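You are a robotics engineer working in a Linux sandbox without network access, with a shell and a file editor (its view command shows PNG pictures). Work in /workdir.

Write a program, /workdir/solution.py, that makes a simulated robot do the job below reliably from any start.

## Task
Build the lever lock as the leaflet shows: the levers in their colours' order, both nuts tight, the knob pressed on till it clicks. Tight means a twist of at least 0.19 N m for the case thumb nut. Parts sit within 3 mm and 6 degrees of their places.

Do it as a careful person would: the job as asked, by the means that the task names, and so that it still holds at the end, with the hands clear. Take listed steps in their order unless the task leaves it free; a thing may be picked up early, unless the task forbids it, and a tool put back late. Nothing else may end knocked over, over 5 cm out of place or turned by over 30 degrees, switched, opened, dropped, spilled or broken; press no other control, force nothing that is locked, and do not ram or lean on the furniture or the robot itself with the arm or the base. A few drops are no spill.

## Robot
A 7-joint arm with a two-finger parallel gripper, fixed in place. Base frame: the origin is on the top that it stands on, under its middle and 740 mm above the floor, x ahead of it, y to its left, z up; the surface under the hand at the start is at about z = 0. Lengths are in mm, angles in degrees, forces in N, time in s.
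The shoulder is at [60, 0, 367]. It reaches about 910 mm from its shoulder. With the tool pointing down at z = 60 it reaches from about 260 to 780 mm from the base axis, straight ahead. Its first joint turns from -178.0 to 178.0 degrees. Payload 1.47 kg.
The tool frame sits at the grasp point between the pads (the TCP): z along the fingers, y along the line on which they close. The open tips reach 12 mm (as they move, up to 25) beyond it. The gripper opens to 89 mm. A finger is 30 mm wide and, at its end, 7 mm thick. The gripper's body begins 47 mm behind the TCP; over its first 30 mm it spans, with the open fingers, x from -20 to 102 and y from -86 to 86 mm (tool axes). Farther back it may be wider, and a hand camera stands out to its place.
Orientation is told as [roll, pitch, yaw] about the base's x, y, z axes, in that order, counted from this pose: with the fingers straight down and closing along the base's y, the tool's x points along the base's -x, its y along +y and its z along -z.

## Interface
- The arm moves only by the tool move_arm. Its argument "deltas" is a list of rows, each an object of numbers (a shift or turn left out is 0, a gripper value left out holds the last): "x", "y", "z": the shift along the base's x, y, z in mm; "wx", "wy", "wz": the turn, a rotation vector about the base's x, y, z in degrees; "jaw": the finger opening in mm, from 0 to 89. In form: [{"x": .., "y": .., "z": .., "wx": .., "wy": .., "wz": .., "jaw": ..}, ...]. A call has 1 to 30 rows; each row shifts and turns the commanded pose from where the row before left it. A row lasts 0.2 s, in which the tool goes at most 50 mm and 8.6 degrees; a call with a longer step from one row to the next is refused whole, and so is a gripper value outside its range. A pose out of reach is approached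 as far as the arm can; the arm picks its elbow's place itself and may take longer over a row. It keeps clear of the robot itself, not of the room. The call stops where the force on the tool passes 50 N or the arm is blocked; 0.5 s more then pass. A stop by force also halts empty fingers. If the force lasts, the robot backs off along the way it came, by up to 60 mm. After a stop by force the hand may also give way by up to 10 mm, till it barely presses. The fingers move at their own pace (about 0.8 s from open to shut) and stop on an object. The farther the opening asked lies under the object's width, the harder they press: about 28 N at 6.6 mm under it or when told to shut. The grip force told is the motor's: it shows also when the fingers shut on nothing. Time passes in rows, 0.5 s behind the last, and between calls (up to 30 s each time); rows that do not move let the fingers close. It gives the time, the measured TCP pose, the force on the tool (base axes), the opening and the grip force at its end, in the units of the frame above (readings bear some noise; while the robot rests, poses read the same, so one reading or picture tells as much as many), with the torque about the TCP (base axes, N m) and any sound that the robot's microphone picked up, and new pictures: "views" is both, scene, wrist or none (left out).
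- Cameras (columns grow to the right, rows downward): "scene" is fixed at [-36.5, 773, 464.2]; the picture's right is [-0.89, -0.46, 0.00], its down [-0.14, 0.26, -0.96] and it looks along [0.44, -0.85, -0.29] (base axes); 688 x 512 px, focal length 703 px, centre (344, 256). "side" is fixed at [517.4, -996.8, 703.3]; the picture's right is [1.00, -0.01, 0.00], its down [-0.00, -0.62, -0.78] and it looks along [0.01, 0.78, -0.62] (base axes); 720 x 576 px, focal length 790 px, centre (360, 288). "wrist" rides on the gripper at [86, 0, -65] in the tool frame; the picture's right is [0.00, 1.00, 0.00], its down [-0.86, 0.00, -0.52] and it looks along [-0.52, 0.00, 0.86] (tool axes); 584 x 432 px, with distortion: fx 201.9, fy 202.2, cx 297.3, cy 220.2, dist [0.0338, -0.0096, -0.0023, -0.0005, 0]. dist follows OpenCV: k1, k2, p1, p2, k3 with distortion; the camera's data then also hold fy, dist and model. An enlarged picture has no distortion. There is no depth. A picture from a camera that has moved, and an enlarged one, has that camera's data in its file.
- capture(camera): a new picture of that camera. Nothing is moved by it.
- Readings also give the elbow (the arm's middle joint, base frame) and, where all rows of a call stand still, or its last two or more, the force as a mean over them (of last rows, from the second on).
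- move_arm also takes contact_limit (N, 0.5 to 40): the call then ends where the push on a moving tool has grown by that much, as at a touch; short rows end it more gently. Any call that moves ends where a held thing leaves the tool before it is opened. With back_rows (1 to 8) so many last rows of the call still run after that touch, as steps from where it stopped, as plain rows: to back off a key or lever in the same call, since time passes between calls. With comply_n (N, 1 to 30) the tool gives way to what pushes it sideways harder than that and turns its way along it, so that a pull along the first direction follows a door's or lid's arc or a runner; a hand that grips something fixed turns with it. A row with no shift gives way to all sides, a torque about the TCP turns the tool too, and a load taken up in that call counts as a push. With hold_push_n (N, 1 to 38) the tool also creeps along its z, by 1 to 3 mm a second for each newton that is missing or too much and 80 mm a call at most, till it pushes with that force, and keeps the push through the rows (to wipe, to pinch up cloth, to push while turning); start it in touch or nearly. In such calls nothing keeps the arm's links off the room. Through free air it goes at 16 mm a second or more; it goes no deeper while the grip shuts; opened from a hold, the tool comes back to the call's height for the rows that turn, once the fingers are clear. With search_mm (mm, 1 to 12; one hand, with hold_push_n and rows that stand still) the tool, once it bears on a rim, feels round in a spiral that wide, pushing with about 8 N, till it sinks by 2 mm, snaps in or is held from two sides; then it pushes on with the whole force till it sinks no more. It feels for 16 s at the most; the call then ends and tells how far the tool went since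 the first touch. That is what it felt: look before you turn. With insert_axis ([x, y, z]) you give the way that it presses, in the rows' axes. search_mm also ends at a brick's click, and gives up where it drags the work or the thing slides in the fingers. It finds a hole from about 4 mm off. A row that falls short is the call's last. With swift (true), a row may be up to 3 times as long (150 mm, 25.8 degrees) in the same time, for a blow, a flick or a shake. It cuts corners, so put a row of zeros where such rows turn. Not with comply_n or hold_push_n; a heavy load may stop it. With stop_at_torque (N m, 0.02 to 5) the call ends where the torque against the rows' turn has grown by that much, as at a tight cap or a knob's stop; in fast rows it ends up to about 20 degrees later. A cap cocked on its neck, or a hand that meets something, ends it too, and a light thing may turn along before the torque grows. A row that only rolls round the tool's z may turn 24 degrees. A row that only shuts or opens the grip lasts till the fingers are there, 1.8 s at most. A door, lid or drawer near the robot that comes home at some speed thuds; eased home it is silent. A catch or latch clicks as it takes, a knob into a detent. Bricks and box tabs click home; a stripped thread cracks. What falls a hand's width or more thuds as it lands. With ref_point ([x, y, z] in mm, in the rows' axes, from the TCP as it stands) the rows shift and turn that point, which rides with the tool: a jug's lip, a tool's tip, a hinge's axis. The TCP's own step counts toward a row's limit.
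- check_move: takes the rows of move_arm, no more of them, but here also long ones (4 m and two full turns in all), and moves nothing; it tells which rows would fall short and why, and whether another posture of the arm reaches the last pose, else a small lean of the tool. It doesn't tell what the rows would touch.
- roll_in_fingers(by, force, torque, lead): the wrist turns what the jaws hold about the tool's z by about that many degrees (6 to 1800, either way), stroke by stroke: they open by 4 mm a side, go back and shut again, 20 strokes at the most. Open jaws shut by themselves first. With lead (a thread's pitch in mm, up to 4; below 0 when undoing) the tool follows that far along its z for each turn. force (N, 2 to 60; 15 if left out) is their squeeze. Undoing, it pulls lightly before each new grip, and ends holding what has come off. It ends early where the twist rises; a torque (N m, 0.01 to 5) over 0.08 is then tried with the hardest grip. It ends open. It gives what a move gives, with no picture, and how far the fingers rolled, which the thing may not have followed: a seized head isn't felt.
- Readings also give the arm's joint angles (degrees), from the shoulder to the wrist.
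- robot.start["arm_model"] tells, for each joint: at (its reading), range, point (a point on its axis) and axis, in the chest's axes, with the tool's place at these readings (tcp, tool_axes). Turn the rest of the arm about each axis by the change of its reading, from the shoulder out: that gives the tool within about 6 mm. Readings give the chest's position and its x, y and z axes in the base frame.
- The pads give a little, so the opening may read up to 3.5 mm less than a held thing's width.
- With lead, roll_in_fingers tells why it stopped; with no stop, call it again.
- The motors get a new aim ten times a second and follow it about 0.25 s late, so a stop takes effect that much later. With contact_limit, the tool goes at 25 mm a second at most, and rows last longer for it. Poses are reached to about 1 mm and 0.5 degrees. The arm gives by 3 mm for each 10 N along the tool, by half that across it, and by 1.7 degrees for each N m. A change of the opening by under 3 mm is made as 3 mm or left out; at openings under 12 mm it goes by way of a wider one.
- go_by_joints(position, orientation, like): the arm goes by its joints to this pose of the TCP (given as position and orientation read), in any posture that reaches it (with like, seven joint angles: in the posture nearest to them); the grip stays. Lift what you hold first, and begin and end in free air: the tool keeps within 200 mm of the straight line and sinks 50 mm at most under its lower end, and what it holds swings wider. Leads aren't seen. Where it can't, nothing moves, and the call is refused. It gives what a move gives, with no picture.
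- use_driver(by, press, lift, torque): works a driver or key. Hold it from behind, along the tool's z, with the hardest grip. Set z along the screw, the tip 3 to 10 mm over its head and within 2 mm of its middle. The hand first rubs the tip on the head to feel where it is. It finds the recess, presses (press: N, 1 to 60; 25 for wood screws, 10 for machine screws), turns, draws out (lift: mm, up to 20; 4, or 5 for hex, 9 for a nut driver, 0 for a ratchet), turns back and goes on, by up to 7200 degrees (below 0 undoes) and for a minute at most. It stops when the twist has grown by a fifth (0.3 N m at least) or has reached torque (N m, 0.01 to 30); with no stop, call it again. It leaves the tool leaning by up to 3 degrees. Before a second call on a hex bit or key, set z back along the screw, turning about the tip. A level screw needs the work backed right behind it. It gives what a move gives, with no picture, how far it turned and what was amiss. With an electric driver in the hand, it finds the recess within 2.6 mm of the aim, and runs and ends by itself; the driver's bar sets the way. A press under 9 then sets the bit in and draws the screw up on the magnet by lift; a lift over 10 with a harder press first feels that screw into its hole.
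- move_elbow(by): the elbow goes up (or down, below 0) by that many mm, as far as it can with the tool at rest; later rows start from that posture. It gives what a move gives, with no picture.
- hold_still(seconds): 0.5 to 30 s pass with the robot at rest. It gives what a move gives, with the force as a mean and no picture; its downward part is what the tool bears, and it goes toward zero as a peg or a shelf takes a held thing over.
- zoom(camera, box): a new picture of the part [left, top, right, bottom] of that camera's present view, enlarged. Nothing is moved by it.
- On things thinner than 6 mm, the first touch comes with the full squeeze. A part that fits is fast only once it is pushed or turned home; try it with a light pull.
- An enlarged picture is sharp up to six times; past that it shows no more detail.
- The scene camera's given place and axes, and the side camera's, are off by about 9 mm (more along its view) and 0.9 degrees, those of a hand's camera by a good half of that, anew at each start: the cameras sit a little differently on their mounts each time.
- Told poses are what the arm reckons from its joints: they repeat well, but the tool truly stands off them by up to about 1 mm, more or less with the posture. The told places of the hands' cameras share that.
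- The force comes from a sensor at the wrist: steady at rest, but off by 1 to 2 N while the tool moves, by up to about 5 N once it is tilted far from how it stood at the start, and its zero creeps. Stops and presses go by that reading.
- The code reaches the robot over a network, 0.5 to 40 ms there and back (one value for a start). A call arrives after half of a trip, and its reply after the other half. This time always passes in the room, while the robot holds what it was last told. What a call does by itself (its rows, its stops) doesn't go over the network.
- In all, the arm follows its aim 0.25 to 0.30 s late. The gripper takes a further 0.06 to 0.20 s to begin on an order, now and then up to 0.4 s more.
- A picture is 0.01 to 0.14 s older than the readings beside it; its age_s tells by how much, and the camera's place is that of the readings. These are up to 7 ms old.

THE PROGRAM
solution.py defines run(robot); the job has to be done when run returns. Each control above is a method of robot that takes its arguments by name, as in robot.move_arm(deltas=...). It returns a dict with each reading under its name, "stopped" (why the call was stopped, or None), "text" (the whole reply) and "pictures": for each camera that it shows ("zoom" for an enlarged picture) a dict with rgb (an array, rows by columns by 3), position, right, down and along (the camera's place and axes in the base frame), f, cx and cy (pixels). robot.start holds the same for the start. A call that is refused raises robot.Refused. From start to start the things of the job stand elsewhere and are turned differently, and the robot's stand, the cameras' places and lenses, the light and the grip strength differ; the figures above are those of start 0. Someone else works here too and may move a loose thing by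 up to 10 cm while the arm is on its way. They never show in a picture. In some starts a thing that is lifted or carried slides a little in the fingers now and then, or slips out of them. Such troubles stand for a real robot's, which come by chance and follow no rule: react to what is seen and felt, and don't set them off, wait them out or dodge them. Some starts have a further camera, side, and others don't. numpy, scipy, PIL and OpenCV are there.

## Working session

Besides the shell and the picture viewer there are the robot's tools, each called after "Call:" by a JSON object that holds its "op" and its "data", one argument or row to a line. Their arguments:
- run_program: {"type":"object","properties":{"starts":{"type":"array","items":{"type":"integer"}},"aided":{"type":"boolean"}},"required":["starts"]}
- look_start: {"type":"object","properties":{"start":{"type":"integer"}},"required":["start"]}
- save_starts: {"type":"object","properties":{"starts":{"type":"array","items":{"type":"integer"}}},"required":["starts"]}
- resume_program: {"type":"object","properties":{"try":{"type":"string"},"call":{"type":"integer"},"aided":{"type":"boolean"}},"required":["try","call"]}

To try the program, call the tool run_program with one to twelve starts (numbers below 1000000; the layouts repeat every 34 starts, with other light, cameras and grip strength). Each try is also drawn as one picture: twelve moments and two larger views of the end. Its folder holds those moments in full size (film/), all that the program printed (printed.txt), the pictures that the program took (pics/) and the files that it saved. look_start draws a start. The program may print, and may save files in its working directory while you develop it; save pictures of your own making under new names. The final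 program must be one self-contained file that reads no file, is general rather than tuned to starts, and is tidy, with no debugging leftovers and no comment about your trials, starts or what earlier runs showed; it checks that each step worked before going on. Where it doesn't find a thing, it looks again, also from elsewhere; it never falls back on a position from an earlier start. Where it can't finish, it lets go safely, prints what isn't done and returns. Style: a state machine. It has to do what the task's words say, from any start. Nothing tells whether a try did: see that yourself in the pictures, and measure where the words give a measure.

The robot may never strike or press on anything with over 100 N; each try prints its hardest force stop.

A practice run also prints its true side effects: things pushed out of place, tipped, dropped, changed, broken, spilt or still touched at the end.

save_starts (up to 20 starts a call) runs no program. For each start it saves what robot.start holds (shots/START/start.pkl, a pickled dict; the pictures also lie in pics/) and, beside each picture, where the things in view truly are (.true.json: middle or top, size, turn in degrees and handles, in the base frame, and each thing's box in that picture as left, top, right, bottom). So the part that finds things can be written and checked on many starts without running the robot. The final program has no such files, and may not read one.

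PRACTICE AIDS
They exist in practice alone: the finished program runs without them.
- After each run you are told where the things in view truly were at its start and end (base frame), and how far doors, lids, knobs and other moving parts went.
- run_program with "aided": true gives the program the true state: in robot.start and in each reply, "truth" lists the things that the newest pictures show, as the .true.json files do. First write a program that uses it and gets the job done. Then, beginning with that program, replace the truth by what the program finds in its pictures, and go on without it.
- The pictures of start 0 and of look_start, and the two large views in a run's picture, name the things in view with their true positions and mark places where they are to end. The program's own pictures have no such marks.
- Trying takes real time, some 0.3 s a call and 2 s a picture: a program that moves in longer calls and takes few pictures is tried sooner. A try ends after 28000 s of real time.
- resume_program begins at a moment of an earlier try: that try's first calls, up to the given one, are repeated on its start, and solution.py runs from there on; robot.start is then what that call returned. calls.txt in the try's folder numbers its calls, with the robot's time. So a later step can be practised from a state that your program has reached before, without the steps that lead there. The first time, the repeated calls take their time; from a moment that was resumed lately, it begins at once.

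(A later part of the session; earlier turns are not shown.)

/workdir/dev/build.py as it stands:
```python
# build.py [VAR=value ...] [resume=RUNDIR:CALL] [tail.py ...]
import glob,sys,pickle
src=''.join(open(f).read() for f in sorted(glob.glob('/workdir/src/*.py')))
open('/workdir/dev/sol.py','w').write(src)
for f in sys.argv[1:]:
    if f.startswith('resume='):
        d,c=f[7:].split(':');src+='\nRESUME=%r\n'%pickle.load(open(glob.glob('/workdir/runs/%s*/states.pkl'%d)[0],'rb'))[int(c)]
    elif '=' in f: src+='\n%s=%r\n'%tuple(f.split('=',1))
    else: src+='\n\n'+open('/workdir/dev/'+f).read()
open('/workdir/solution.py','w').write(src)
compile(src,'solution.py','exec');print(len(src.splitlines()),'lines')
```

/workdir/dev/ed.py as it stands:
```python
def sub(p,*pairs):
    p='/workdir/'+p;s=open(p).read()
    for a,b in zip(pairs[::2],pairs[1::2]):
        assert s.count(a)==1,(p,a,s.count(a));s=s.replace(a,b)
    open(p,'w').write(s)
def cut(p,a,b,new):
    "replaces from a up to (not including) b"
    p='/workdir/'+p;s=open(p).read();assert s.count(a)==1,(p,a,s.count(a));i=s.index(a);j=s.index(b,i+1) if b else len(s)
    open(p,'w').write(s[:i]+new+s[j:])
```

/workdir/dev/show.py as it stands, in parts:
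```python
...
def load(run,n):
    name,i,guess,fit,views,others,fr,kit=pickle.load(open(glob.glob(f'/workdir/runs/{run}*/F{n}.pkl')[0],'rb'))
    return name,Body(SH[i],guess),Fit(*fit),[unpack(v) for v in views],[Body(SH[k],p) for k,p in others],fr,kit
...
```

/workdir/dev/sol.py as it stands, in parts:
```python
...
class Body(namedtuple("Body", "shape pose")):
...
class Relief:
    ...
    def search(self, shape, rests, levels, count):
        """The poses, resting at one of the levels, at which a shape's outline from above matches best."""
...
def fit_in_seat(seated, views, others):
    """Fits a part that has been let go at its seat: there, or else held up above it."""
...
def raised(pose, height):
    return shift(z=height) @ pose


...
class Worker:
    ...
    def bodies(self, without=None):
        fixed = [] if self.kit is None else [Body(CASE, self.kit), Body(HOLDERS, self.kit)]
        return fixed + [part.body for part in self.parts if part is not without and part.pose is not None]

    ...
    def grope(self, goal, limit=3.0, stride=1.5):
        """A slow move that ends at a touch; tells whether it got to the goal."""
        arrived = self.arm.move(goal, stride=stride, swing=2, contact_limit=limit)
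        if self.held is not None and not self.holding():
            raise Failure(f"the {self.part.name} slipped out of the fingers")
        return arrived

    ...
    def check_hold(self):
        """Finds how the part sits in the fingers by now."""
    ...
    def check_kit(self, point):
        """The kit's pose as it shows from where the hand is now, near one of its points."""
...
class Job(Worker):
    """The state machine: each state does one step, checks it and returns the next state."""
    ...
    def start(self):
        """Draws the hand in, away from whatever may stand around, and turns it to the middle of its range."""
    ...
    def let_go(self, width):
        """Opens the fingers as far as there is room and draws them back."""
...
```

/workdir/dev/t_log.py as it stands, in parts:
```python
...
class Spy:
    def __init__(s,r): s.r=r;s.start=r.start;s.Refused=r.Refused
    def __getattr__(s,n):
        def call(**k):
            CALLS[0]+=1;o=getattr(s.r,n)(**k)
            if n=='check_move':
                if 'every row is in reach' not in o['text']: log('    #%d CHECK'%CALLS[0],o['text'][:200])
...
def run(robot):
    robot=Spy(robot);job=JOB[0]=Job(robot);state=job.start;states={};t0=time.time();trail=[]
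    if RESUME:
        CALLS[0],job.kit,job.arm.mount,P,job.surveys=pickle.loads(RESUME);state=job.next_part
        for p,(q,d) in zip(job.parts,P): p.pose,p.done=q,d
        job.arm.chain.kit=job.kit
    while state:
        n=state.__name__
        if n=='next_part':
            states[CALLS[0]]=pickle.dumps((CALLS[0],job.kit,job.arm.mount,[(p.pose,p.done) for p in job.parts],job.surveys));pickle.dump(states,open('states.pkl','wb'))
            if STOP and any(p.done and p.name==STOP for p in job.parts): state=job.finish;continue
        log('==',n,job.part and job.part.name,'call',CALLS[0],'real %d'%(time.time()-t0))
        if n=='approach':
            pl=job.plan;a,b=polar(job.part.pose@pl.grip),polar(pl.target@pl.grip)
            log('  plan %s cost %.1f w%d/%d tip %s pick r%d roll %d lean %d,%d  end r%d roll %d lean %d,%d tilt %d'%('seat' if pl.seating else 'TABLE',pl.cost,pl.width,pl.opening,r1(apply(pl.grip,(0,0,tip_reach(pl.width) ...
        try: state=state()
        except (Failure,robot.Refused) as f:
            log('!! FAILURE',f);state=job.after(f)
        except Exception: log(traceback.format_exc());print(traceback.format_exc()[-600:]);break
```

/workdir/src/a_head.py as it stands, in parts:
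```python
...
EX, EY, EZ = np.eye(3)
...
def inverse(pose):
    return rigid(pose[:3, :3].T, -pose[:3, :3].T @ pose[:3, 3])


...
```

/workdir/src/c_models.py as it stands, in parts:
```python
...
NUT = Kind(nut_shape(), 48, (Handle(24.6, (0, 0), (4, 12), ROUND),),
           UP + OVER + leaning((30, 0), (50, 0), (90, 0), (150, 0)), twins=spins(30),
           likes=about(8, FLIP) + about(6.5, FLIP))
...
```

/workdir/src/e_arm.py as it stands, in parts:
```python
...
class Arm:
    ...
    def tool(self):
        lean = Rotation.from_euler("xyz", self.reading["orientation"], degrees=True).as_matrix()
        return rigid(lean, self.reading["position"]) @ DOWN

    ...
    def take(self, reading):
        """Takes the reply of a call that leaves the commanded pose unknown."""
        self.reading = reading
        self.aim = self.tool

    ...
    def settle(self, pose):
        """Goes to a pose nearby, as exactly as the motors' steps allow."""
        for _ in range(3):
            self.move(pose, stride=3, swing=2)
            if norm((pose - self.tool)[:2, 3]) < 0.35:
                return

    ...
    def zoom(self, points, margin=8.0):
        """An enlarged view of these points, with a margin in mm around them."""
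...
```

```bash
cd /workdir/dev; python3 - <<'EOF'
from ed import *
sub('dev/build.py',"""[0],'rb'))[int(c)]
""","""[0],'rb'))[int(c)]
        import re;st=pickle.load(open(glob.glob('/workdir/runs/%s*/start.pkl'%d)[0] if glob.glob('/workdir/runs/%s*/start.pkl'%d) else '/workdir/shots/%s/start.pkl'%re.search(r'start(\\d+)',glob.glob('/workdir/runs/%s*'%d)[0])[1],'rb'));w=dict(st['pictures']['wrist']);w['rgb']=w['rgb'].shape
        src+='START=%r\\n'%pickle.dumps(dict(arm_model=st['arm_model'],pictures=dict(wrist=w),**{'chest position':st['chest position']}))
""")
sub('dev/t_log.py',"def __init__(s,r): s.r=r;s.start=r.start;s.Refused=r.Refused","""def __init__(s,r):
        s.r=r;s.start=r.start;s.Refused=r.Refused
        if RESUME:
            d=pickle.loads(START);d['pictures']['wrist']['rgb']=np.zeros(d['pictures']['wrist']['rgb'],np.uint8);s.start={**r.hold_still(seconds=.5),**d}
        pickle.dump({k:s.start[k] if k!='pictures' else dict(wrist=s.start[k]['wrist']) for k in('arm_model','pictures','chest position')},open('start.pkl','wb'))""","state=job.next_part\n        for p,","state=job.next_part;CALLS[0]+=1\n        for p,")
EOF
cat > t_nut.py <<'EOF'
def insert(self):
    arm,part,target=self.arm,self.part,self.plan.target
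    self.check_hold();goal=target@inverse(self.held);self.grope(raised(goal,14),4,5);self.check_hold()
    goal=self.check_kit(target[:3,3])@inverse(self.kit)@target@inverse(self.held);arm.settle(raised(goal,13));self.grope(goal,2.5,1)
    print('left',arm.tool[2,3]-goal[2,3]);self.check_hold()
    for by in (360,720,1800,1800):
        o=arm.robot.roll_in_fingers(by=by,force=20,torque=.25,lead=1.0);arm.take(o);print([l for l in o['text'].split('\n') if not l.startswith(('chest','elbow','joints'))][1:])
        f=fit_in_seat(Body(NUT.shape,raised(target,max(arm.tool[2,3]-goal[2,3],0))),[arm.zoom(target[:3,3]+8*EZ,25)],self.bodies(part));print('nut at',f.pose[2,3]-target[2,3],'tool',arm.tool[2,3]-goal[2,3])
        if o['stopped']: break
    self.let_go(24.6)
Job.insert=insert
_pl=parts_list
def parts_list():
    P=_pl();P[11].seat,P[12].seat=P[12].seat,P[11].seat;return P
EOF
grep '== next_part' ../runs/012_start1/log.txt | tail -1; python3 build.py resume=012_start1:381 t_log.py t_nut.py; tail -3 ../runs/012_start1/calls.txt
```

```text
== next_part keep call 353 real 487
1929 lines
380 516.7 s move_arm
381 516.7 s zoom
382 518.2 s move_arm
```

Call:
{"op": "resume_program", "data": {
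  "try": "012_start1",
  "call": 381
}}

```text
start 1: the program ran to its end; ended at 729 s after 35 calls; force stops 0; side effects: none; picture: runs/014_start1/film.png
truly, at the start (base frame, mm): dead bolt middle [317.0, -129.0, 31.0], turned 45.0 degrees; red lock lever middle [340.0, 39.0, 21.0], turned -45.0 degrees; yellow lock lever middle [258.0, -43.0, 21.0], turned -45.0 degrees; green lock lever middle [381.0, 80.0, 21.0], turned -45.0 degrees; blue lock lever middle [217.0, -84.0, 21.0], turned -45.0 degrees; white lock lever middle [299.0, -2.0, 21.0], turned -45.0 degrees; key curtain middle [548.0, -343.0, 23.0], turned -45.0 degrees; latch follower middle [596.0, -494.0, 25.0], turned -64.0 degrees; latch bolt middle [480.0, -1.0, 20.0], turned -73.0 degrees; bolt keep middle [413.0, -414.0, 16.0], turned -152.0 degrees; clear lock cover middle [698.0, -295.0, 27.0], turned -45.0 degrees; knob spindle middle [428.0, -293.0, 41.0], turned -45.0 degrees; bit key middle [474.0, -339.0, 53.0], turned -45.0 degrees; case thumb nut middle [268.0, -278.0, 7.0], turned -104.0 degrees; case thumb nut middle [301.0, -231.0, 9.0], turned -47.0 degrees; door knob middle [643.0, -417.0, 33.0], turned -45.0 degrees
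truly, at the end (base frame, mm): dead bolt middle [483.0, -213.0, 46.0], turned -45.0 degrees; red lock lever middle [467.0, -196.0, 38.0], turned -45.0 degrees; yellow lock lever middle [467.0, -196.0, 41.0], turned -45.0 degrees; green lock lever middle [467.0, -197.0, 44.0], turned -45.0 degrees; blue lock lever middle [466.0, -197.0, 47.0], turned -45.0 degrees; white lock lever middle [467.0, -196.0, 50.0], turned -45.0 degrees; key curtain middle [493.0, -183.0, 45.0], turned -46.0 degrees; latch follower middle [469.0, -129.0, 47.0], turned -43.0 degrees; latch bolt middle [527.0, -175.0, 42.0], turned -45.0 degrees; bolt keep middle [545.0, -241.0, 45.0], turned -44.0 degrees; clear lock cover middle [480.0, -176.0, 69.0], turned -45.0 degrees; knob spindle middle [428.0, -293.0, 41.0], turned -45.0 degrees; bit key middle [474.0, -339.0, 53.0], turned -45.0 degrees; case thumb nut middle [418.0, -156.0, 72.0], turned -92.0 degrees; case thumb nut middle [301.0, -231.0, 9.0], turned -47.0 degrees; door knob middle [643.0, -417.0, 33.0], turned -45.0 degrees
left 8.40298383222256
['position: [417.7, -156.1, 101.0]', 'orientation: [0.2, 0.3, -30.2]', 'ft_force: [-0.2, 0.5, 0.6]', 'mean force: [-0.17, 0.43, 0.58]', 'wrist_torque: [-0.07, -0.02, 0.01]', 'width: 37.7', 'gripper_force: 0.1', 'joint angles: [20.2, 18.4, -39.7, 144.0, 29.5, 24.7, 164.9]', 'fingers rolled: 360.0', 'strokes: 3']
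nut at 7.324912425899242 tool 7.702983832222557
['position: [417.3, -156.3, 99.1]', 'orientation: [0.6, 0.0, -30.6]', 'ft_force: [-0.3, 0.6, 1.0]', 'mean force: [-0.32, 0.6, 0.95]', 'wrist_torque: [-0.09, -0.04, 0.0]', 'width: 37.7', 'gripper_force: 0.0', 'joint angles: [22.5, 19.6, -41.7, 143.8, 33.7, 25.0, 162.0]', 'fingers rolled: 720.0', 'strokes: 5']
nut at 5.405821521577664 tool 5.8029838322225515
['position: [417.2, -156.2, 97.4]', 'orientation: [0.3, -0.3, -41.4]', 'ft_force: [-0.1, 0.5, 0.2]', 'mean force: [-0.3, 0.59, 0.22]', 'wrist_torque: [-0.07, -0.01, 0.0]', 'width: 37.7', 'gripper_force: 0.0', 'joint angles: [27.3, 21.6, -45.7, 143.7, 38.3, 25.4, 169.7]', 'fingers rolled: 910.0', 'strokes: 6']
nut at 3.466245267140991 tool 4.102983832222563
['position: [417.3, -156.0, 95.9]', 'orientation: [0.4, 0.5, -140.9]', 'ft_force: [-0.3, 0.7, 0.6]', 'mean force: [-0.31, 0.68, 0.67]', 'wrist_torque: [-0.1, -0.04, 0.0]', 'width: 36.6', 'gripper_force: 0.0', 'joint angles: [-2.5, 15.2, -18.8, 145.6, 15.0, 20.0, -73.8]', 'fingers rolled: 243.0', 'strokes: 6', 'stopped: the twist at the wrist rose to the torque asked for']
nut at 2.424290404527497 tool 2.602983832222563
```

```bash
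cd /workdir && ls && wc -l src/*.py && ls dev runs 2>/dev/null | head -100
```

```text
dev
pics
runs
shots
solution.py
src
start0
  149 src/a_head.py
  264 src/b_solids.py
  203 src/c_models.py
  142 src/d_vision.py
  200 src/e_arm.py
   56 src/f_world.py
  225 src/g_find.py
  160 src/h_plan.py
  152 src/i_work.py
  282 src/j_job.py
 1833 total
dev:
L
S
ba.py
base0.py
build.py
e1.py
e2.py
e3.py
e4.py
ed.py
f1.py
f2.py
f3.py
f4.py
fd2.py
fd3.py
fitdims.py
he_006_start17.npy
he_007_start22.npy
meas.py
p1.py
s.png
s2.png
shapes_p.py
sheet.py
show.py
sol.py
t2.py
t3.py
t_log.py
t_nut.py
t_shelf.py
t_stop.py
t_survey.py
tags.py
truths.py
util.py
w0.pkl
w10.pkl
w13.pkl
w14.pkl

runs:
002_start1
004_start0
005_start17
006_start17
007_start22
008_start22
009_start0
010_start10
010_start13
010_start14
010_start21
010_start22
010_start24
010_start25
010_start28
011_start0
012_start0
012_start1
012_start7
012_start9
013_start6
014_start1
```

```bash
cd /workdir && cat src/a_head.py src/b_solids.py src/c_models.py
```

```text
"""Builds the lever lock.

The cameras are calibrated on the lock case, the parts are found by fitting solid models to the edges in
the pictures, and a state machine carries each part to its seat: look, plan, pick, check the hold, insert,
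check the seat. Lengths are in mm, angles in degrees, poses are 4 x 4 matrices in the base frame.
"""
from collections import Counter, namedtuple
from dataclasses import dataclass, field
from functools import cached_property, lru_cache
from itertools import islice

import cv2
import numpy as np
from scipy.optimize import least_squares, linear_sum_assignment
from scipy.spatial import ConvexHull
from scipy.spatial.transform import Rotation

# ---------------------------------------------------------------------------------------------- geometry

EX, EY, EZ = np.eye(3)


def norm(v):
    return np.linalg.norm(v, axis=-1)


def unit(v):
    v = np.asarray(v, float)
    return v / np.maximum(norm(v), 1e-9)[..., None]


def rigid(rotation=np.eye(3), place=(0, 0, 0)):
    pose = np.eye(4)
    pose[:3, :3], pose[:3, 3] = rotation, place
    return pose


def shift(x=0.0, y=0.0, z=0.0):
    return rigid(place=(x, y, z))


def turn(x=0.0, y=0.0, z=0.0):
    """The turn by a rotation vector."""
    return rigid(cv2.Rodrigues(np.radians([x, y, z]))[0])


def rotation_vector(pose):
    return np.degrees(Rotation.from_matrix(pose[:3, :3]).as_rotvec())


def inverse(pose):
    return rigid(pose[:3, :3].T, -pose[:3, :3].T @ pose[:3, 3])


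def apply(pose, points):
    return np.asarray(points, float) @ pose[:3, :3].T + pose[:3, 3]


def undo(pose, points):
    return (np.asarray(points, float) - pose[:3, 3]) @ pose[:3, :3]


def nudged(pose, step, pivot=None):
    """The pose after a step (shift, rotation vector) about a pivot, by default its own origin."""
    pivot = pose[:3, 3] if pivot is None else pivot
    return shift(*(pivot + step[:3])) @ turn(*step[3:]) @ shift(*-pivot) @ pose


def step_between(a, b, point=(0, 0, 0)):
    """The shift of a body's point and the rotation vector that lead from pose a to pose b."""
    return np.r_[apply(b, point) - apply(a, point), rotation_vector(b @ inverse(a))]


def angle_between(a, b):
    return np.degrees(np.arccos(np.clip(np.sum(unit(a) * unit(b), axis=-1), -1, 1)))


def aligning(a, b):
    """The least turn that takes direction a to direction b."""
    return turn(*unit(np.cross(a, b)) * angle_between(a, b))


def heading(v):
    return np.degrees(np.arctan2(v[1], v[0]))


def wrapped(angle):
    return (angle + 180) % 360 - 180


def lattice(*axes):
    return np.stack(np.meshgrid(*axes, indexing="ij"), -1).reshape(-1, len(axes))


def span(low, high, step):
    return np.linspace(low, high, int(np.ceil((high - low) / step - 1e-6)) + 1)


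def arc(x, y, radius, start=0, end=360):
    angles = np.radians(span(start, end, 10 if end > start else -10))[:36]
    return list(zip(x + radius * np.cos(angles), y + radius * np.sin(angles)))


def rectangle(x0, x1, y0, y1, radius=0):
    if not radius:
        return [(x0, y0), (x1, y0), (x1, y1), (x0, y1)]
    corners = rectangle(x0 + radius, x1 - radius, y0 + radius, y1 - radius)
    return [p for (x, y), a in zip(corners, (180, 270, 0, 90)) for p in arc(x, y, radius, a, a + 90)]


class Boxes:
    """A set of oriented boxes, each given by a pose and its limits (x0, x1, y0, y1, z0, z1)."""

    def __init__(self, items):
        self.items = list(items)
        limits = np.array([lim for _, lim in self.items], float).reshape(-1, 3, 2)
        self.half = np.abs(limits[..., 1] - limits[..., 0]) / 2
        self.poses = np.array([pose @ shift(*mid) for (pose, _), mid in zip(self.items, limits.mean(2))])

    def __add__(self, other):
        return Boxes(self.items + other.items)

    def moved(self, by):
        return Boxes((by @ pose, limits) for pose, limits in self.items)

    def local(self, points):
        return (points[None] - self.poses[:, None, :3, 3]) @ self.poses[:, :3, :3]

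    def gaps(self, points):
        """Each box's distance from the nearest of the points; below zero where one lies inside."""
        if not len(points):
            return np.full(len(self.half), 99.0)
        out = np.abs(self.local(points)) - self.half[:, None]
        return (norm(np.maximum(out, 0)) + np.minimum(out.max(2), 0)).min(1)

    def hide(self, points, eye):
        near, far = slab(self.local(points), self.local(eye[None]), self.half[:, None])
        return (far > near).any(0)

    def corners(self):
        return [apply(pose, lattice(*((-h, h) for h in half))) for pose, half in zip(self.poses, self.half)]


def slab(start, end, half):
    """The share of the way from start to end at which it enters and leaves a box around the origin."""
    way = end - start
    way = np.where(np.abs(way) < 1e-9, 1e-9, way)
    a, b = (-half - start) / way, (half - start) / way
    return np.maximum(np.minimum(a, b).max(-1), 0), np.minimum(np.maximum(a, b).min(-1), 1)


# ------------------------------------------------------------------------------------------ solid models

SAMPLE = 1.5        # spacing of the points on a model's edges and faces
CREASE = 28         # faces that meet at a larger angle show an edge


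def walk(loop, closed=True, step=SAMPLE):
    """Evenly spaced points along a polygon, with its direction there."""
    loop = np.array(list(loop) + list(loop[:1]) * closed, float)
    run = np.r_[0, np.cumsum(norm(np.diff(loop, axis=0)))]
    count = max(3, round(run[-1] / step))
    at = (np.arange(count) + 0.5) * run[-1] / count
    points = np.c_[np.interp(at, run, loop[:, 0]), np.interp(at, run, loop[:, 1])]
    return points, unit(np.diff(loop, axis=0))[np.searchsorted(run, at) - 1]


def lift(points, z=0.0):
    return np.c_[points, np.broadcast_to(z, len(points))]


def edge_rows(point, along, face, other_face, sharp):
    rows = np.broadcast_arrays(point, along, face, other_face, np.full((len(point), 1), float(sharp)))
    return np.hstack(rows)[:, :13]


class Section:
    """A flat region, with the depth of any point inside it."""

    def __init__(self, loops):
        self.low = np.min(loops[0], axis=0) - 1
        size = np.max(loops[0], axis=0) + 1 - self.low
        self.cell = max(0.1, size.max() / 900)
        mask = np.zeros(np.ceil(size / self.cell).astype(int)[::-1], np.uint8)
        cv2.fillPoly(mask, [np.int32((np.array(loop) - self.low) / self.cell) for loop in loops], 1)
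        self.map = cv2.distanceTransform(mask, cv2.DIST_L2, 3).T * self.cell

    def depth(self, points):
        cell = np.clip(((points - self.low) / self.cell).astype(int), 0, np.array(self.map.shape) - 1)
        return self.map[cell[:, 0], cell[:, 1]]


class Prism:
    """An outline with holes, drawn out along the z of a frame. A solid with trust 0 only hides and blocks."""

    def __init__(self, outline, z0, z1, holes=(), frame=np.eye(4), trust=1.0):
        self.loops, self.z0, self.z1, self.frame, self.trust = [outline, *holes], z0, z1, frame, trust
        self.rims = np.zeros((0, 6))
        rows = []
        for number, loop in enumerate(self.loops):
            loop = np.array(loop, float)
            if (cv2.contourArea(np.float32(loop), True) > 0) != (number == 0):
                loop = loop[::-1]
            points, along = walk(loop)
            for z, cap in ((z0, -EZ), (z1, EZ)):
                rows.append(edge_rows(lift(points, z), lift(along), np.cross(lift(along), EZ), cap, True))
            walls = np.cross(unit(lift(np.roll(loop, -1, 0) - loop)), EZ)
            heights = walk([(z0, 0), (z1, 0)], False)[0][:, 0]
            for corner, a, b in zip(loop, walls, np.roll(walls, 1, 0)):
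                points = lift(np.tile(corner, (len(heights), 1)), heights)
                rows.append(edge_rows(points, EZ, a, b, angle_between(a, b) > CREASE))
        rows = np.vstack(rows)
        self.edges = np.c_[apply(frame, rows[:, :3]),
                           (rows[:, 3:12].reshape(-1, 3, 3) @ frame[:3, :3].T).reshape(-1, 9), rows[:, 12]]

    @cached_property
    def section(self):
        return Section(self.loops)

    def depth(self, points):
        p = undo(self.frame, points)
        return np.minimum(self.section.depth(p[:, :2]), np.minimum(p[:, 2] - self.z0, self.z1 - p[:, 2]))

    def skin(self, step):
        low, high = np.min(self.loops[0], axis=0), np.max(self.loops[0], axis=0)
        cap = lattice(span(low[0], high[0], step), span(low[1], high[1], step))
        cap = cap[self.section.depth(cap) > 0.3]
        wall = np.vstack([np.vstack([walk(loop, step=step)[0], loop]) for loop in self.loops])
        layers = [lift(wall, z) for z in span(self.z0, self.z1, step)]
        return apply(self.frame, np.vstack(layers + [lift(cap, self.z0), lift(cap, self.z1)]))


class Lathe:
    """A profile of (radius, z), from the bottom out, up and in again, turned about an upright axis."""

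    def __init__(self, profile, x=0.0, y=0.0, trust=1.0):
        self.profile, self.axis, self.trust = np.array(profile, float), np.array([x, y, 0]), trust
        points, along = walk(self.profile)
        self.rims = np.c_[np.tile((x, y), (len(points), 1)), points, along[:, 1], -along[:, 0]]
        self.rims = self.rims[(points[:, 0] > 0.5) & (np.abs(along[:, 1]) > 0.05)]
        sides = unit(np.roll(self.profile, -1, 0) - self.profile) @ [[0, -1], [1, 0]]
        rows = [np.zeros((0, 13))]
        for (radius, z), a, b in zip(self.profile, sides, np.roll(sides, 1, 0)):
            if radius > 0:
                out = self.spokes(radius)
                rows.append(edge_rows(self.axis + out * radius + EZ * z, np.cross(EZ, out), out * a[0] + EZ * a[1],
                                      out * b[0] + EZ * b[1], angle_between(a, b) > CREASE))
        self.edges = np.vstack(rows)

    @staticmethod
    def spokes(radius, step=SAMPLE):
        angles = np.linspace(0, 2 * np.pi, max(12, round(2 * np.pi * radius / step)), endpoint=False)
        return lift(np.c_[np.cos(angles), np.sin(angles)])

    @cached_property
    def section(self):
        return Section([np.c_[np.where(self.profile[:, 0] > 0, self.profile[:, 0], -2), self.profile[:, 1]]])

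    def depth(self, points):
        return self.section.depth(np.c_[norm((points - self.axis)[:, :2]), points[:, 2]])

    def skin(self, step):
        rings = np.vstack([walk(self.profile, step=step)[0], self.profile])
        return np.vstack([self.axis + self.spokes(r, step) * r + EZ * z for r, z in rings if r > 0.2])


def block(x0, x1, y0, y1, z0, z1, trust=1.0):
    return Prism(rectangle(x0, x1, y0, y1), z0, z1, trust=trust)


def pin(x, y, radius, z0, z1, tip, taper):
    return Lathe([(0, z0), (radius, z0), (radius, z1 - taper), (tip, z1), (0, z1)], x, y)


def tube(x, y, inner, outer, z0, z1):
    return Lathe([(inner, z0), (outer, z0), (outer, z1), (inner, z1)], x, y)


class Shape:
    """A rigid body made of solids. It tells which of its edges a camera sees and what it hides."""

    def __init__(self, *solids, clear=(), cell=0.5):
        self.solids, self.opaque, self.cell = (*solids, *clear), solids, cell
        self.rims = np.vstack([lift(s.rims, s.trust) for s in self.solids if s.trust])

    @cached_property
    def edges(self):
        """The solids' edges, less those where two solids join flush."""
        e = np.vstack([lift(s.edges, s.trust) for s in self.solids if s.trust])
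        a, b = e[:, 6:9], e[:, 9:12]
        beside_a, beside_b, beyond = (np.any([s.depth(e[:, :3] + 0.4 * way) > 0 for s in self.solids], 0)
                                      for way in (a - b, b - a, a + b))
        return e[(beside_a == beside_b) | beyond | (e[:, 12] == 0)]

    @cached_property
    def skin(self):
        return np.vstack([s.skin(2.0) for s in self.solids])

    @cached_property
    def fine_skin(self):
        return np.float32(np.vstack([s.skin(0.7) for s in self.solids]))

    @cached_property
    def hull(self):
        return self.skin[ConvexHull(self.skin).vertices]

    @cached_property
    def middle(self):
        return (self.hull.min(0) + self.hull.max(0)) / 2

    @cached_property
    def half(self):
        return self.hull.max(0) - self.middle

    @cached_property
    def radius(self):
        return norm(self.hull - self.middle).max()

    @cached_property
    def core(self):
        """Voxels that lie well inside the body, its clear solids aside."""
        low = self.middle - self.half
        core = np.zeros((2 * self.half / self.cell).astype(int) + 1, bool)
        for solid in self.opaque:
            skin = solid.skin(2.0)
            first, last = ((skin.min(0) - low) / self.cell).astype(int), ((skin.max(0) - low) / self.cell).astype(int)
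            last = np.minimum(last, np.array(core.shape) - 1)
            sheet = lattice(*(np.arange(first[i], last[i] + 1) for i in range(2)))
            for k in range(first[2], last[2] + 1):
                inside = solid.depth(low + (lift(sheet, k) + 0.5) * self.cell) > 0.9 * self.cell
                core[sheet[inside, 0], sheet[inside, 1], k] = True
        return core

    @cached_property
    def marrow(self):
        """Points spread evenly through the body."""
        cells = np.argwhere(self.core)
        return self.middle - self.half + (np.random.default_rng(0).choice(cells, 4000) + 0.5) * self.cell

    @cached_property
    def balance(self):
        return self.marrow.mean(0)

    def settled(self, up):
        """The direction that ends pointing up if the body is let go on a level top with this one up."""
        ring = Lathe.spokes(1) * 0.03 + EZ
        while True:
            trials = np.vstack([up, unit(ring @ aligning(EZ, up + 1e-6 * EX)[:3, :3].T)])
            best = ((self.balance - self.hull) @ trials.T).max(0).argmin()
            if best == 0:
                return up
            up = trials[best]

    def holds(self, points):
        cells = np.floor((points - self.middle + self.half) / self.cell).astype(int)
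        kept = np.clip(cells, 0, np.array(self.core.shape) - 1)
        return self.core[kept[..., 0], kept[..., 1], kept[..., 2]] & (kept == cells).all(-1)

    def hide(self, points, eye):
        near, far = slab(points - self.middle, eye - self.middle, self.half)
        hidden = np.zeros(len(points), bool)
        rays = np.flatnonzero(far > near)
        if len(rays):
            way = eye - points[rays]
            count = int(((far - near)[rays] * norm(way)).max() / (2.5 * self.cell)) + 2
            at = near[rays, None] + (far - near)[rays, None] * np.linspace(0, 1, count)
            hidden[rays] = self.holds(points[rays, None] + at[..., None] * way[:, None]).any(1)
        return hidden

    def contour(self, eye, most=None):
        """Points on the creases and rims that face the eye, their directions and their weights."""
        e = self.edges
        ray = eye - e[:, :3]
        a, b = np.sum(ray * e[:, 6:9], 1) > 0, np.sum(ray * e[:, 9:12], 1) > 0
        e = e[(a != b) | (a & (e[:, 12] > 0))]
        points, along, weight = [e[:, :3]], [e[:, 3:6]], [e[:, 13]]
        x, y, radius, z, outward, upward, trust = self.rims.T
        off = np.maximum(np.hypot(eye[0] - x, eye[1] - y), 1e-6)
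        cosine = (outward * radius + upward * (z - eye[2])) / (outward * off)
        ok = np.abs(cosine) < 1
        for side in (1, -1):
            angle = (np.arctan2(eye[1] - y, eye[0] - x) + side * np.arccos(np.clip(cosine, -1, 1)))[ok]
            out = np.c_[np.cos(angle), np.sin(angle)]
            points.append(lift(np.c_[x, y][ok] + out * radius[ok, None], z[ok]))
            along.append(unit(np.cross(lift(out * outward[ok, None], upward[ok]), eye - points[-1])))
            weight.append(trust[ok])
        points, along, weight = np.vstack(points), np.vstack(along), np.concatenate(weight)
        weight = weight * norm(np.cross(along, unit(eye - points)))
        keep = np.flatnonzero(weight > 0.1)
        if most and len(keep) > most:
            keep = keep[np.linspace(0, len(keep) - 1, most).astype(int)]
        keep = keep[~self.hide(points[keep], eye)]
        return points[keep], along[keep], weight[keep]


class Body(namedtuple("Body", "shape pose")):
    def hide(self, points, eye):
        return self.shape.hide(undo(self.pose, points), undo(self.pose, eye))

    @property
    def middle(self):
        return apply(self.pose, self.shape.middle)

    @property
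    def hull(self):
        return apply(self.pose, self.shape.hull)

    def clashes(self, other):
        """Whether two bodies run well into each other."""
        if norm(self.middle - other.middle) > self.shape.radius + other.shape.radius:
            return False
        return any(a.shape.holds(undo(a.pose, apply(b.pose, b.shape.marrow[:800]))).mean() > 0.03
                   for a, b in ((self, other), (other, self)))


# ----------------------------------------------------------------------------------------------- the kit
# The kit's frame has its origin on the table under the middle of the case. The bolts point along its x.

MAT_TOP, BASE_TOP, FLOOR, WALL_TOP, STUD_TOP = 11.0, 29.0, 33.0, 61.0, 75.0
MAT = (-302, 336, -153, 144)
LEAFLET_FOOT, LEAFLET_LEAN = 176, 24
SHELF_FRONT, SHELF_BOTTOM = 170, 668        # the shelf on the wall behind the leaflet
PIVOT, SPINDLE_AXIS, KEY_AXIS, STUDS = (-20, -24), (-42, 34), (14, 4), ((52, 5), (-58, -30))
ON_EDGE = turn(x=90)


def keyhole(x, y, radius, slot, end):
    angle = np.degrees(np.arcsin(slot / radius))
    return arc(x, y, radius, angle - 180, 180 - angle) + [(end, y + slot), (end, y - slot)]


def case_shape():
    x, y = 71.5, 54.5
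    walls = [(75, -38), (x, -38), (x, -y), (-x, -y), (-x, y), (x, y), (x, 45), (75, 45),
             (75, 58), (-75, 58), (-75, -58), (75, -58)]
    post = [(0, FLOOR), (5, FLOOR), (5, WALL_TOP), (3, WALL_TOP), (3, STUD_TOP - 2), (2, STUD_TOP), (0, STUD_TOP)]
    guides = ((-12.7, 25.8), (-12.7, 42.2), (-49.3, 14), (-34.7, 14))
    return Shape(Prism(walls, FLOOR, WALL_TOP), block(x, 75, -10, 23, FLOOR, WALL_TOP),
                 block(-75, 75, -58, 58, BASE_TOP, FLOOR, 0.3), block(-87, 119, -68.5, 68.5, MAT_TOP, BASE_TOP, 0.2),
                 tube(*SPINDLE_AXIS, 10.5, 12.85, FLOOR, 37.8), tube(*KEY_AXIS, 9.6, 11.9, FLOOR, 36.8),
                 block(4.4, 8.9, 2.65, 5.35, FLOOR, 36.8), pin(*PIVOT, 3, FLOOR, 60.6, 1.5, 2.6),
                 *(pin(*at, 2.5, FLOOR, 45.1, 1.3, 2) for at in guides), *(Lathe(post, *at) for at in STUDS),
                 *(pin(100, side, 3, BASE_TOP, 59, 1.5, 3) for side in (-30, 30)))


def holders_shape():
    """The wooden strips and blocks that are fixed to the mat."""
    strips = [block(x - 3, x + 3, y - 10, y + 10, MAT_TOP, 19) for x in (-261, -221) for y in span(-121, 111, 58)]
    strips += [block(-164, -134, y - 3, y + 3, MAT_TOP, 18) for y in (-105, -29.5)]
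    strips += [block(x - 3, x + 3, 25, 115, MAT_TOP, 19) for x in (193, 283)]
    blocks = [Prism(rectangle(34, 58, -132, -108), MAT_TOP, 31, [rectangle(41.4, 50.6, -124.6, -115.4)]),
              Prism(rectangle(89, 123, -132, -108), MAT_TOP, 31, [keyhole(111, -120, 4.3, 2.3, 96)])]
    return Shape(*strips, *blocks, cell=1.0)


def dead_bolt_shape():
    return Shape(Prism(rectangle(-62, 24, -13, 13), 0, 4, [rectangle(-51.6, -36.1, -3.6, 3.6, 1.5)]),
                 block(24, 62, -13, 13, 0, 18), pin(-4, 0, 2.5, 4, 26, 1.3, 2.5))


def lever_shape():
    outline = arc(0, 0, 10, 100, 260) + [(20, -14)] + arc(56, -10, 4, 270, 360) + arc(56, 10, 4, 0, 90) + [(20, 14)]
    return Shape(Prism(outline, 0, 3, [arc(0, 0, 3.55), rectangle(28, 34.5, -7, 7), rectangle(40.8, 47.4, -7, 7)]))


def follower_shape():
    return Shape(Prism(arc(0, 0, 10), 0, 27, [rectangle(-4.46, 4.46, -4.46, 4.46)]),
                 block(-3.9, 3.9, -26, -9.2, 4.3, 10.8))


def curtain_shape():
    outer, inner = np.degrees(np.arcsin([2.3 / 9, 2.3 / 4.3]))
    return Shape(Prism(arc(0, 0, 9, outer - 180, 180 - outer) + arc(0, 0, 4.3, 180 - inner, inner - 180), 0, 24))


def latch_shape():
    head = [(23.2, 0), (55, 0), (55, 3.6), (44, 18), (23.2, 18)]
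    return Shape(block(-55, -49, -12, 12, 0, 10), block(-49, 23.2, -5, 5, 0, 10), Prism(head, -10, 10, frame=ON_EDGE))


def keep_shape():
    outline = [(15, -58), (15, 58), (-15, 58), (-15, 48), (1.2, 48), (1.2, -41), (-15, -41), (-15, -58)]
    return Shape(Prism(outline, 0, 32, [arc(8, side, 3.5) for side in (-30, 30)]), block(-15, 1.2, -41, 48, 27, 32))


def cover_shape():
    slot = keyhole(*KEY_AXIS, 4.3, 2.3, -1)
    holes = [arc(*at, 3.5) for at in STUDS] + [arc(*SPINDLE_AXIS, 6.5)]
    return Shape(Prism(rectangle(-10, 26, -8, 16, 10), 4, 15, [slot]),
                 clear=[Prism(rectangle(-75, 75, -58, 58), 0, 4, holes, trust=0.4)])


def nut_shape():
    return Shape(Lathe([(3.7, 0), (7.4, 0), (7.4, 3), (11.6, 3), (12.3, 3.8), (12.3, 12.2), (11.6, 13), (3.7, 13),
                        (3.4, 12.5), (3.4, 0.5)]))


def spindle_shape():
    return Shape(block(-3.9, 3.9, -3.9, 3.9, 0, 35), pin(0, 0, 5.7, 35, 59, 4.5, 3))


def knob_shape():
    under = [(23 * np.cos(a) ** 0.81, 32 - 12.6 * np.sin(a) ** 0.52) for a in np.radians(np.arange(60, 0, -7.5))]
    dome = [(23 * np.cos(a) ** 0.56, 32 + 12 * np.sin(a) ** 0.85) for a in np.radians(np.arange(0, 90, 7.5))]
    return Shape(Lathe([(6.2, 0), (14, 0), (14, 2), (9, 5), (9, 18), *under, *dome, (0, 44), (0, 24), (6.2, 24)]))


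def key_shape():
    return Shape(pin(0, 0, 3.55, 0, 57, 3.55, 0.01), Prism(arc(0, 70, 14), -3, 3, [arc(0, 70, 6.5)], frame=ON_EDGE),
                 block(-13.5, -3, -1.5, 1.5, 5, 19, 0))


CASE, HOLDERS = case_shape(), holders_shape()


@dataclass(eq=False)
class Handle:
    """Two opposite faces for the fingers, which close along the y of one of the frames."""
    width: float
    across: tuple               # the faces' extent along the frame's x
    up: tuple                   # and along its z
    frames: tuple = (np.eye(4),)
    depths: tuple = ()          # heights to try for the pads' lowest corner, where even steps will not do


@dataclass(eq=False)
class Kind:
    """What is known of a sort of part before it is seen."""
    shape: Shape
    mass: float                 # in g
    handles: tuple
    rests: tuple                # the directions, in the part's frame, that may point up as it lies around
    homes: tuple = ()           # its poses in the kit's holders
    twins: tuple = (np.eye(4),)     # the turns that change nothing
    likes: tuple = ()           # the turns that change little in its looks
    drop: float = 0.0           # how far above its seat it may be let go


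def leaning(*turns):
    return tuple(turn(*by)[2, :3] for by in turns)


def spins(step, end=360):
    return tuple(turn(z=angle) for angle in range(0, end, step))


def about(height, *turns):
    return tuple(shift(z=height) @ by @ shift(z=-height) for by in turns)


ROUND, FLIP, ACROSS = spins(15, 180), turn(x=180), turn(z=90)
UP, OVER, SIDES = (EZ,), (-EZ,), (EY, -EY)
DEAD_BOLT = Kind(dead_bolt_shape(), 210,
                 (Handle(26, (-60, 60), (0, 4), depths=(-2, 0.7)), Handle(26, (24, 62), (0, 18)),
                  Handle(18, (24, 62), (-13, 13), (shift(z=9) @ ON_EDGE,))),
                 UP + SIDES + leaning((0, 6), (0, -6), (0, 173)), (shift(-149, -83, 18) @ ACROSS,), drop=7)
LEVER = Kind(lever_shape(), 35, (Handle(28, (42, 57), (0, 3), depths=(-7, -5, -3, -1.5, 0.5)),), UP,
             tuple(shift(-276, y, 19) for y in span(-121, 111, 58)), drop=7)
FOLLOWER = Kind(follower_shape(), 65, (Handle(20, (0, 0), (0, 27), ROUND),),
                UP + OVER + (-EY, unit((1, 0.25, 0)), unit((-1, 0.25, 0))), likes=about(13.5, turn(y=180)), drop=1)
CURTAIN = Kind(curtain_shape(), 36, (Handle(18, (0, 0), (0, 24), ROUND),), UP + SIDES + (EX, -EX),
               twins=about(12, np.eye(4), FLIP), likes=spins(24)[1:], drop=1)
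LATCH = Kind(latch_shape(), 150,
             (Handle(10, (-49, 23), (0, 10), depths=(0.7, 2, 4)), Handle(20, (24, 47), (0, 18)),
              Handle(18, (24, 44), (-10, 10), (shift(z=9) @ ON_EDGE,))),
             UP + SIDES + leaning((0, 186)), drop=6)
KEEP = Kind(keep_shape(), 400,
            (Handle(30, (-56, 56), (27, 32), (ACROSS,)), Handle(13.8, (-22, 22), (0, 26), (shift(8.1) @ ACROSS,)),
             Handle(32, (-22, 22), (1.2, 15), (shift(z=16) @ turn(y=90) @ ACROSS,)),
             Handle(5, (-22, 22), (-15, 0), (shift(z=29.5) @ turn(y=90) @ ACROSS,))),
            UP + OVER + (EX, -EX) + leaning((11, 0), (-11, 0)),
            likes=about(16, *(turn(y=y) @ turn(z=z) for y in (0, 90, 180, 270) for z in (0, 180)))[1:], drop=14)
COVER = Kind(cover_shape(), 120, (Handle(24, (0, 16), (4, 15), (shift(y=4),), (4.8, 6)),), UP, (shift(238, 70, 19),))
NUT = Kind(nut_shape(), 48, (Handle(24.6, (0, 0), (4, 12), ROUND),),
           UP + OVER + leaning((30, 0), (50, 0), (90, 0), (150, 0)), twins=spins(30),
           likes=about(8, FLIP) + about(6.5, FLIP))
SPINDLE = Kind(spindle_shape(), 36, (Handle(11.4, (0, 0), (37, 56), ROUND),), (EX,), (shift(46, -120, 11),),
               twins=spins(90), likes=spins(22, 88)[1:])
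KNOB = Kind(knob_shape(), 330, (Handle(46, (0, 0), (29, 33), ROUND),), UP + OVER + leaning((71, 0)), twins=spins(30))
KEY = Kind(key_shape(), 45, (Handle(6, (-11, 11), (59, 81)), Handle(28, (-3, 3), (68, 72), (ACROSS,))), SIDES,
           (shift(111, -120, 11),))
PAINTS = {"red": (0.64, 0.19, 0.17), "yellow": (0.48, 0.39, 0.13), "green": (0.21, 0.53, 0.26),
          "blue": (0.18, 0.28, 0.54), "white": (0.36, 0.33, 0.31)}      # the levers from the bottom up


@dataclass(eq=False)
class Part:
    name: str
    kind: Kind
    seat: np.ndarray            # in the kit's frame
    pose: np.ndarray = None     # where it was last known to be
    done: bool = False

    @property
    def body(self):
        return Body(self.kind.shape, self.pose)

    def sits(self, kit):
        """Whether it is in its seat."""
        for twin in self.kind.twins:
            step = step_between(kit @ self.seat @ twin, self.pose, self.kind.shape.middle)
            spin = 16 if len(self.kind.twins) == 12 else 4.5
            if norm(step[:2]) < 1.6 and abs(step[2]) < 1.2 and norm(step[3:5]) < 3 and abs(step[5]) < spin:
                return True
        return False


def parts_list():
    """The parts in the leaflet's order."""
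    levers = [Part(f"{colour} lever", LEVER, shift(*PIVOT, FLOOR + 4 + 3 * i)) for i, colour in enumerate(PAINTS)]
    nuts = [Part(f"{which} nut", NUT, shift(*at, WALL_TOP + 4)) for which, at in zip(("first", "second"), STUDS)]
    return [Part("dead bolt", DEAD_BOLT, shift(28, PIVOT[1], FLOOR)), *levers,
            Part("follower", FOLLOWER, shift(*SPINDLE_AXIS, FLOOR)), Part("curtain", CURTAIN, shift(*KEY_AXIS, FLOOR)),
            Part("latch bolt", LATCH, shift(33, SPINDLE_AXIS[1], FLOOR)), Part("keep", KEEP, shift(92, 0, BASE_TOP)),
            Part("cover", COVER, shift(z=WALL_TOP)), *nuts, Part("spindle", SPINDLE, shift(*SPINDLE_AXIS, FLOOR)),
            Part("knob", KNOB, shift(*SPINDLE_AXIS, FLOOR + 35)), Part("key", KEY, shift(*KEY_AXIS, FLOOR))]
```

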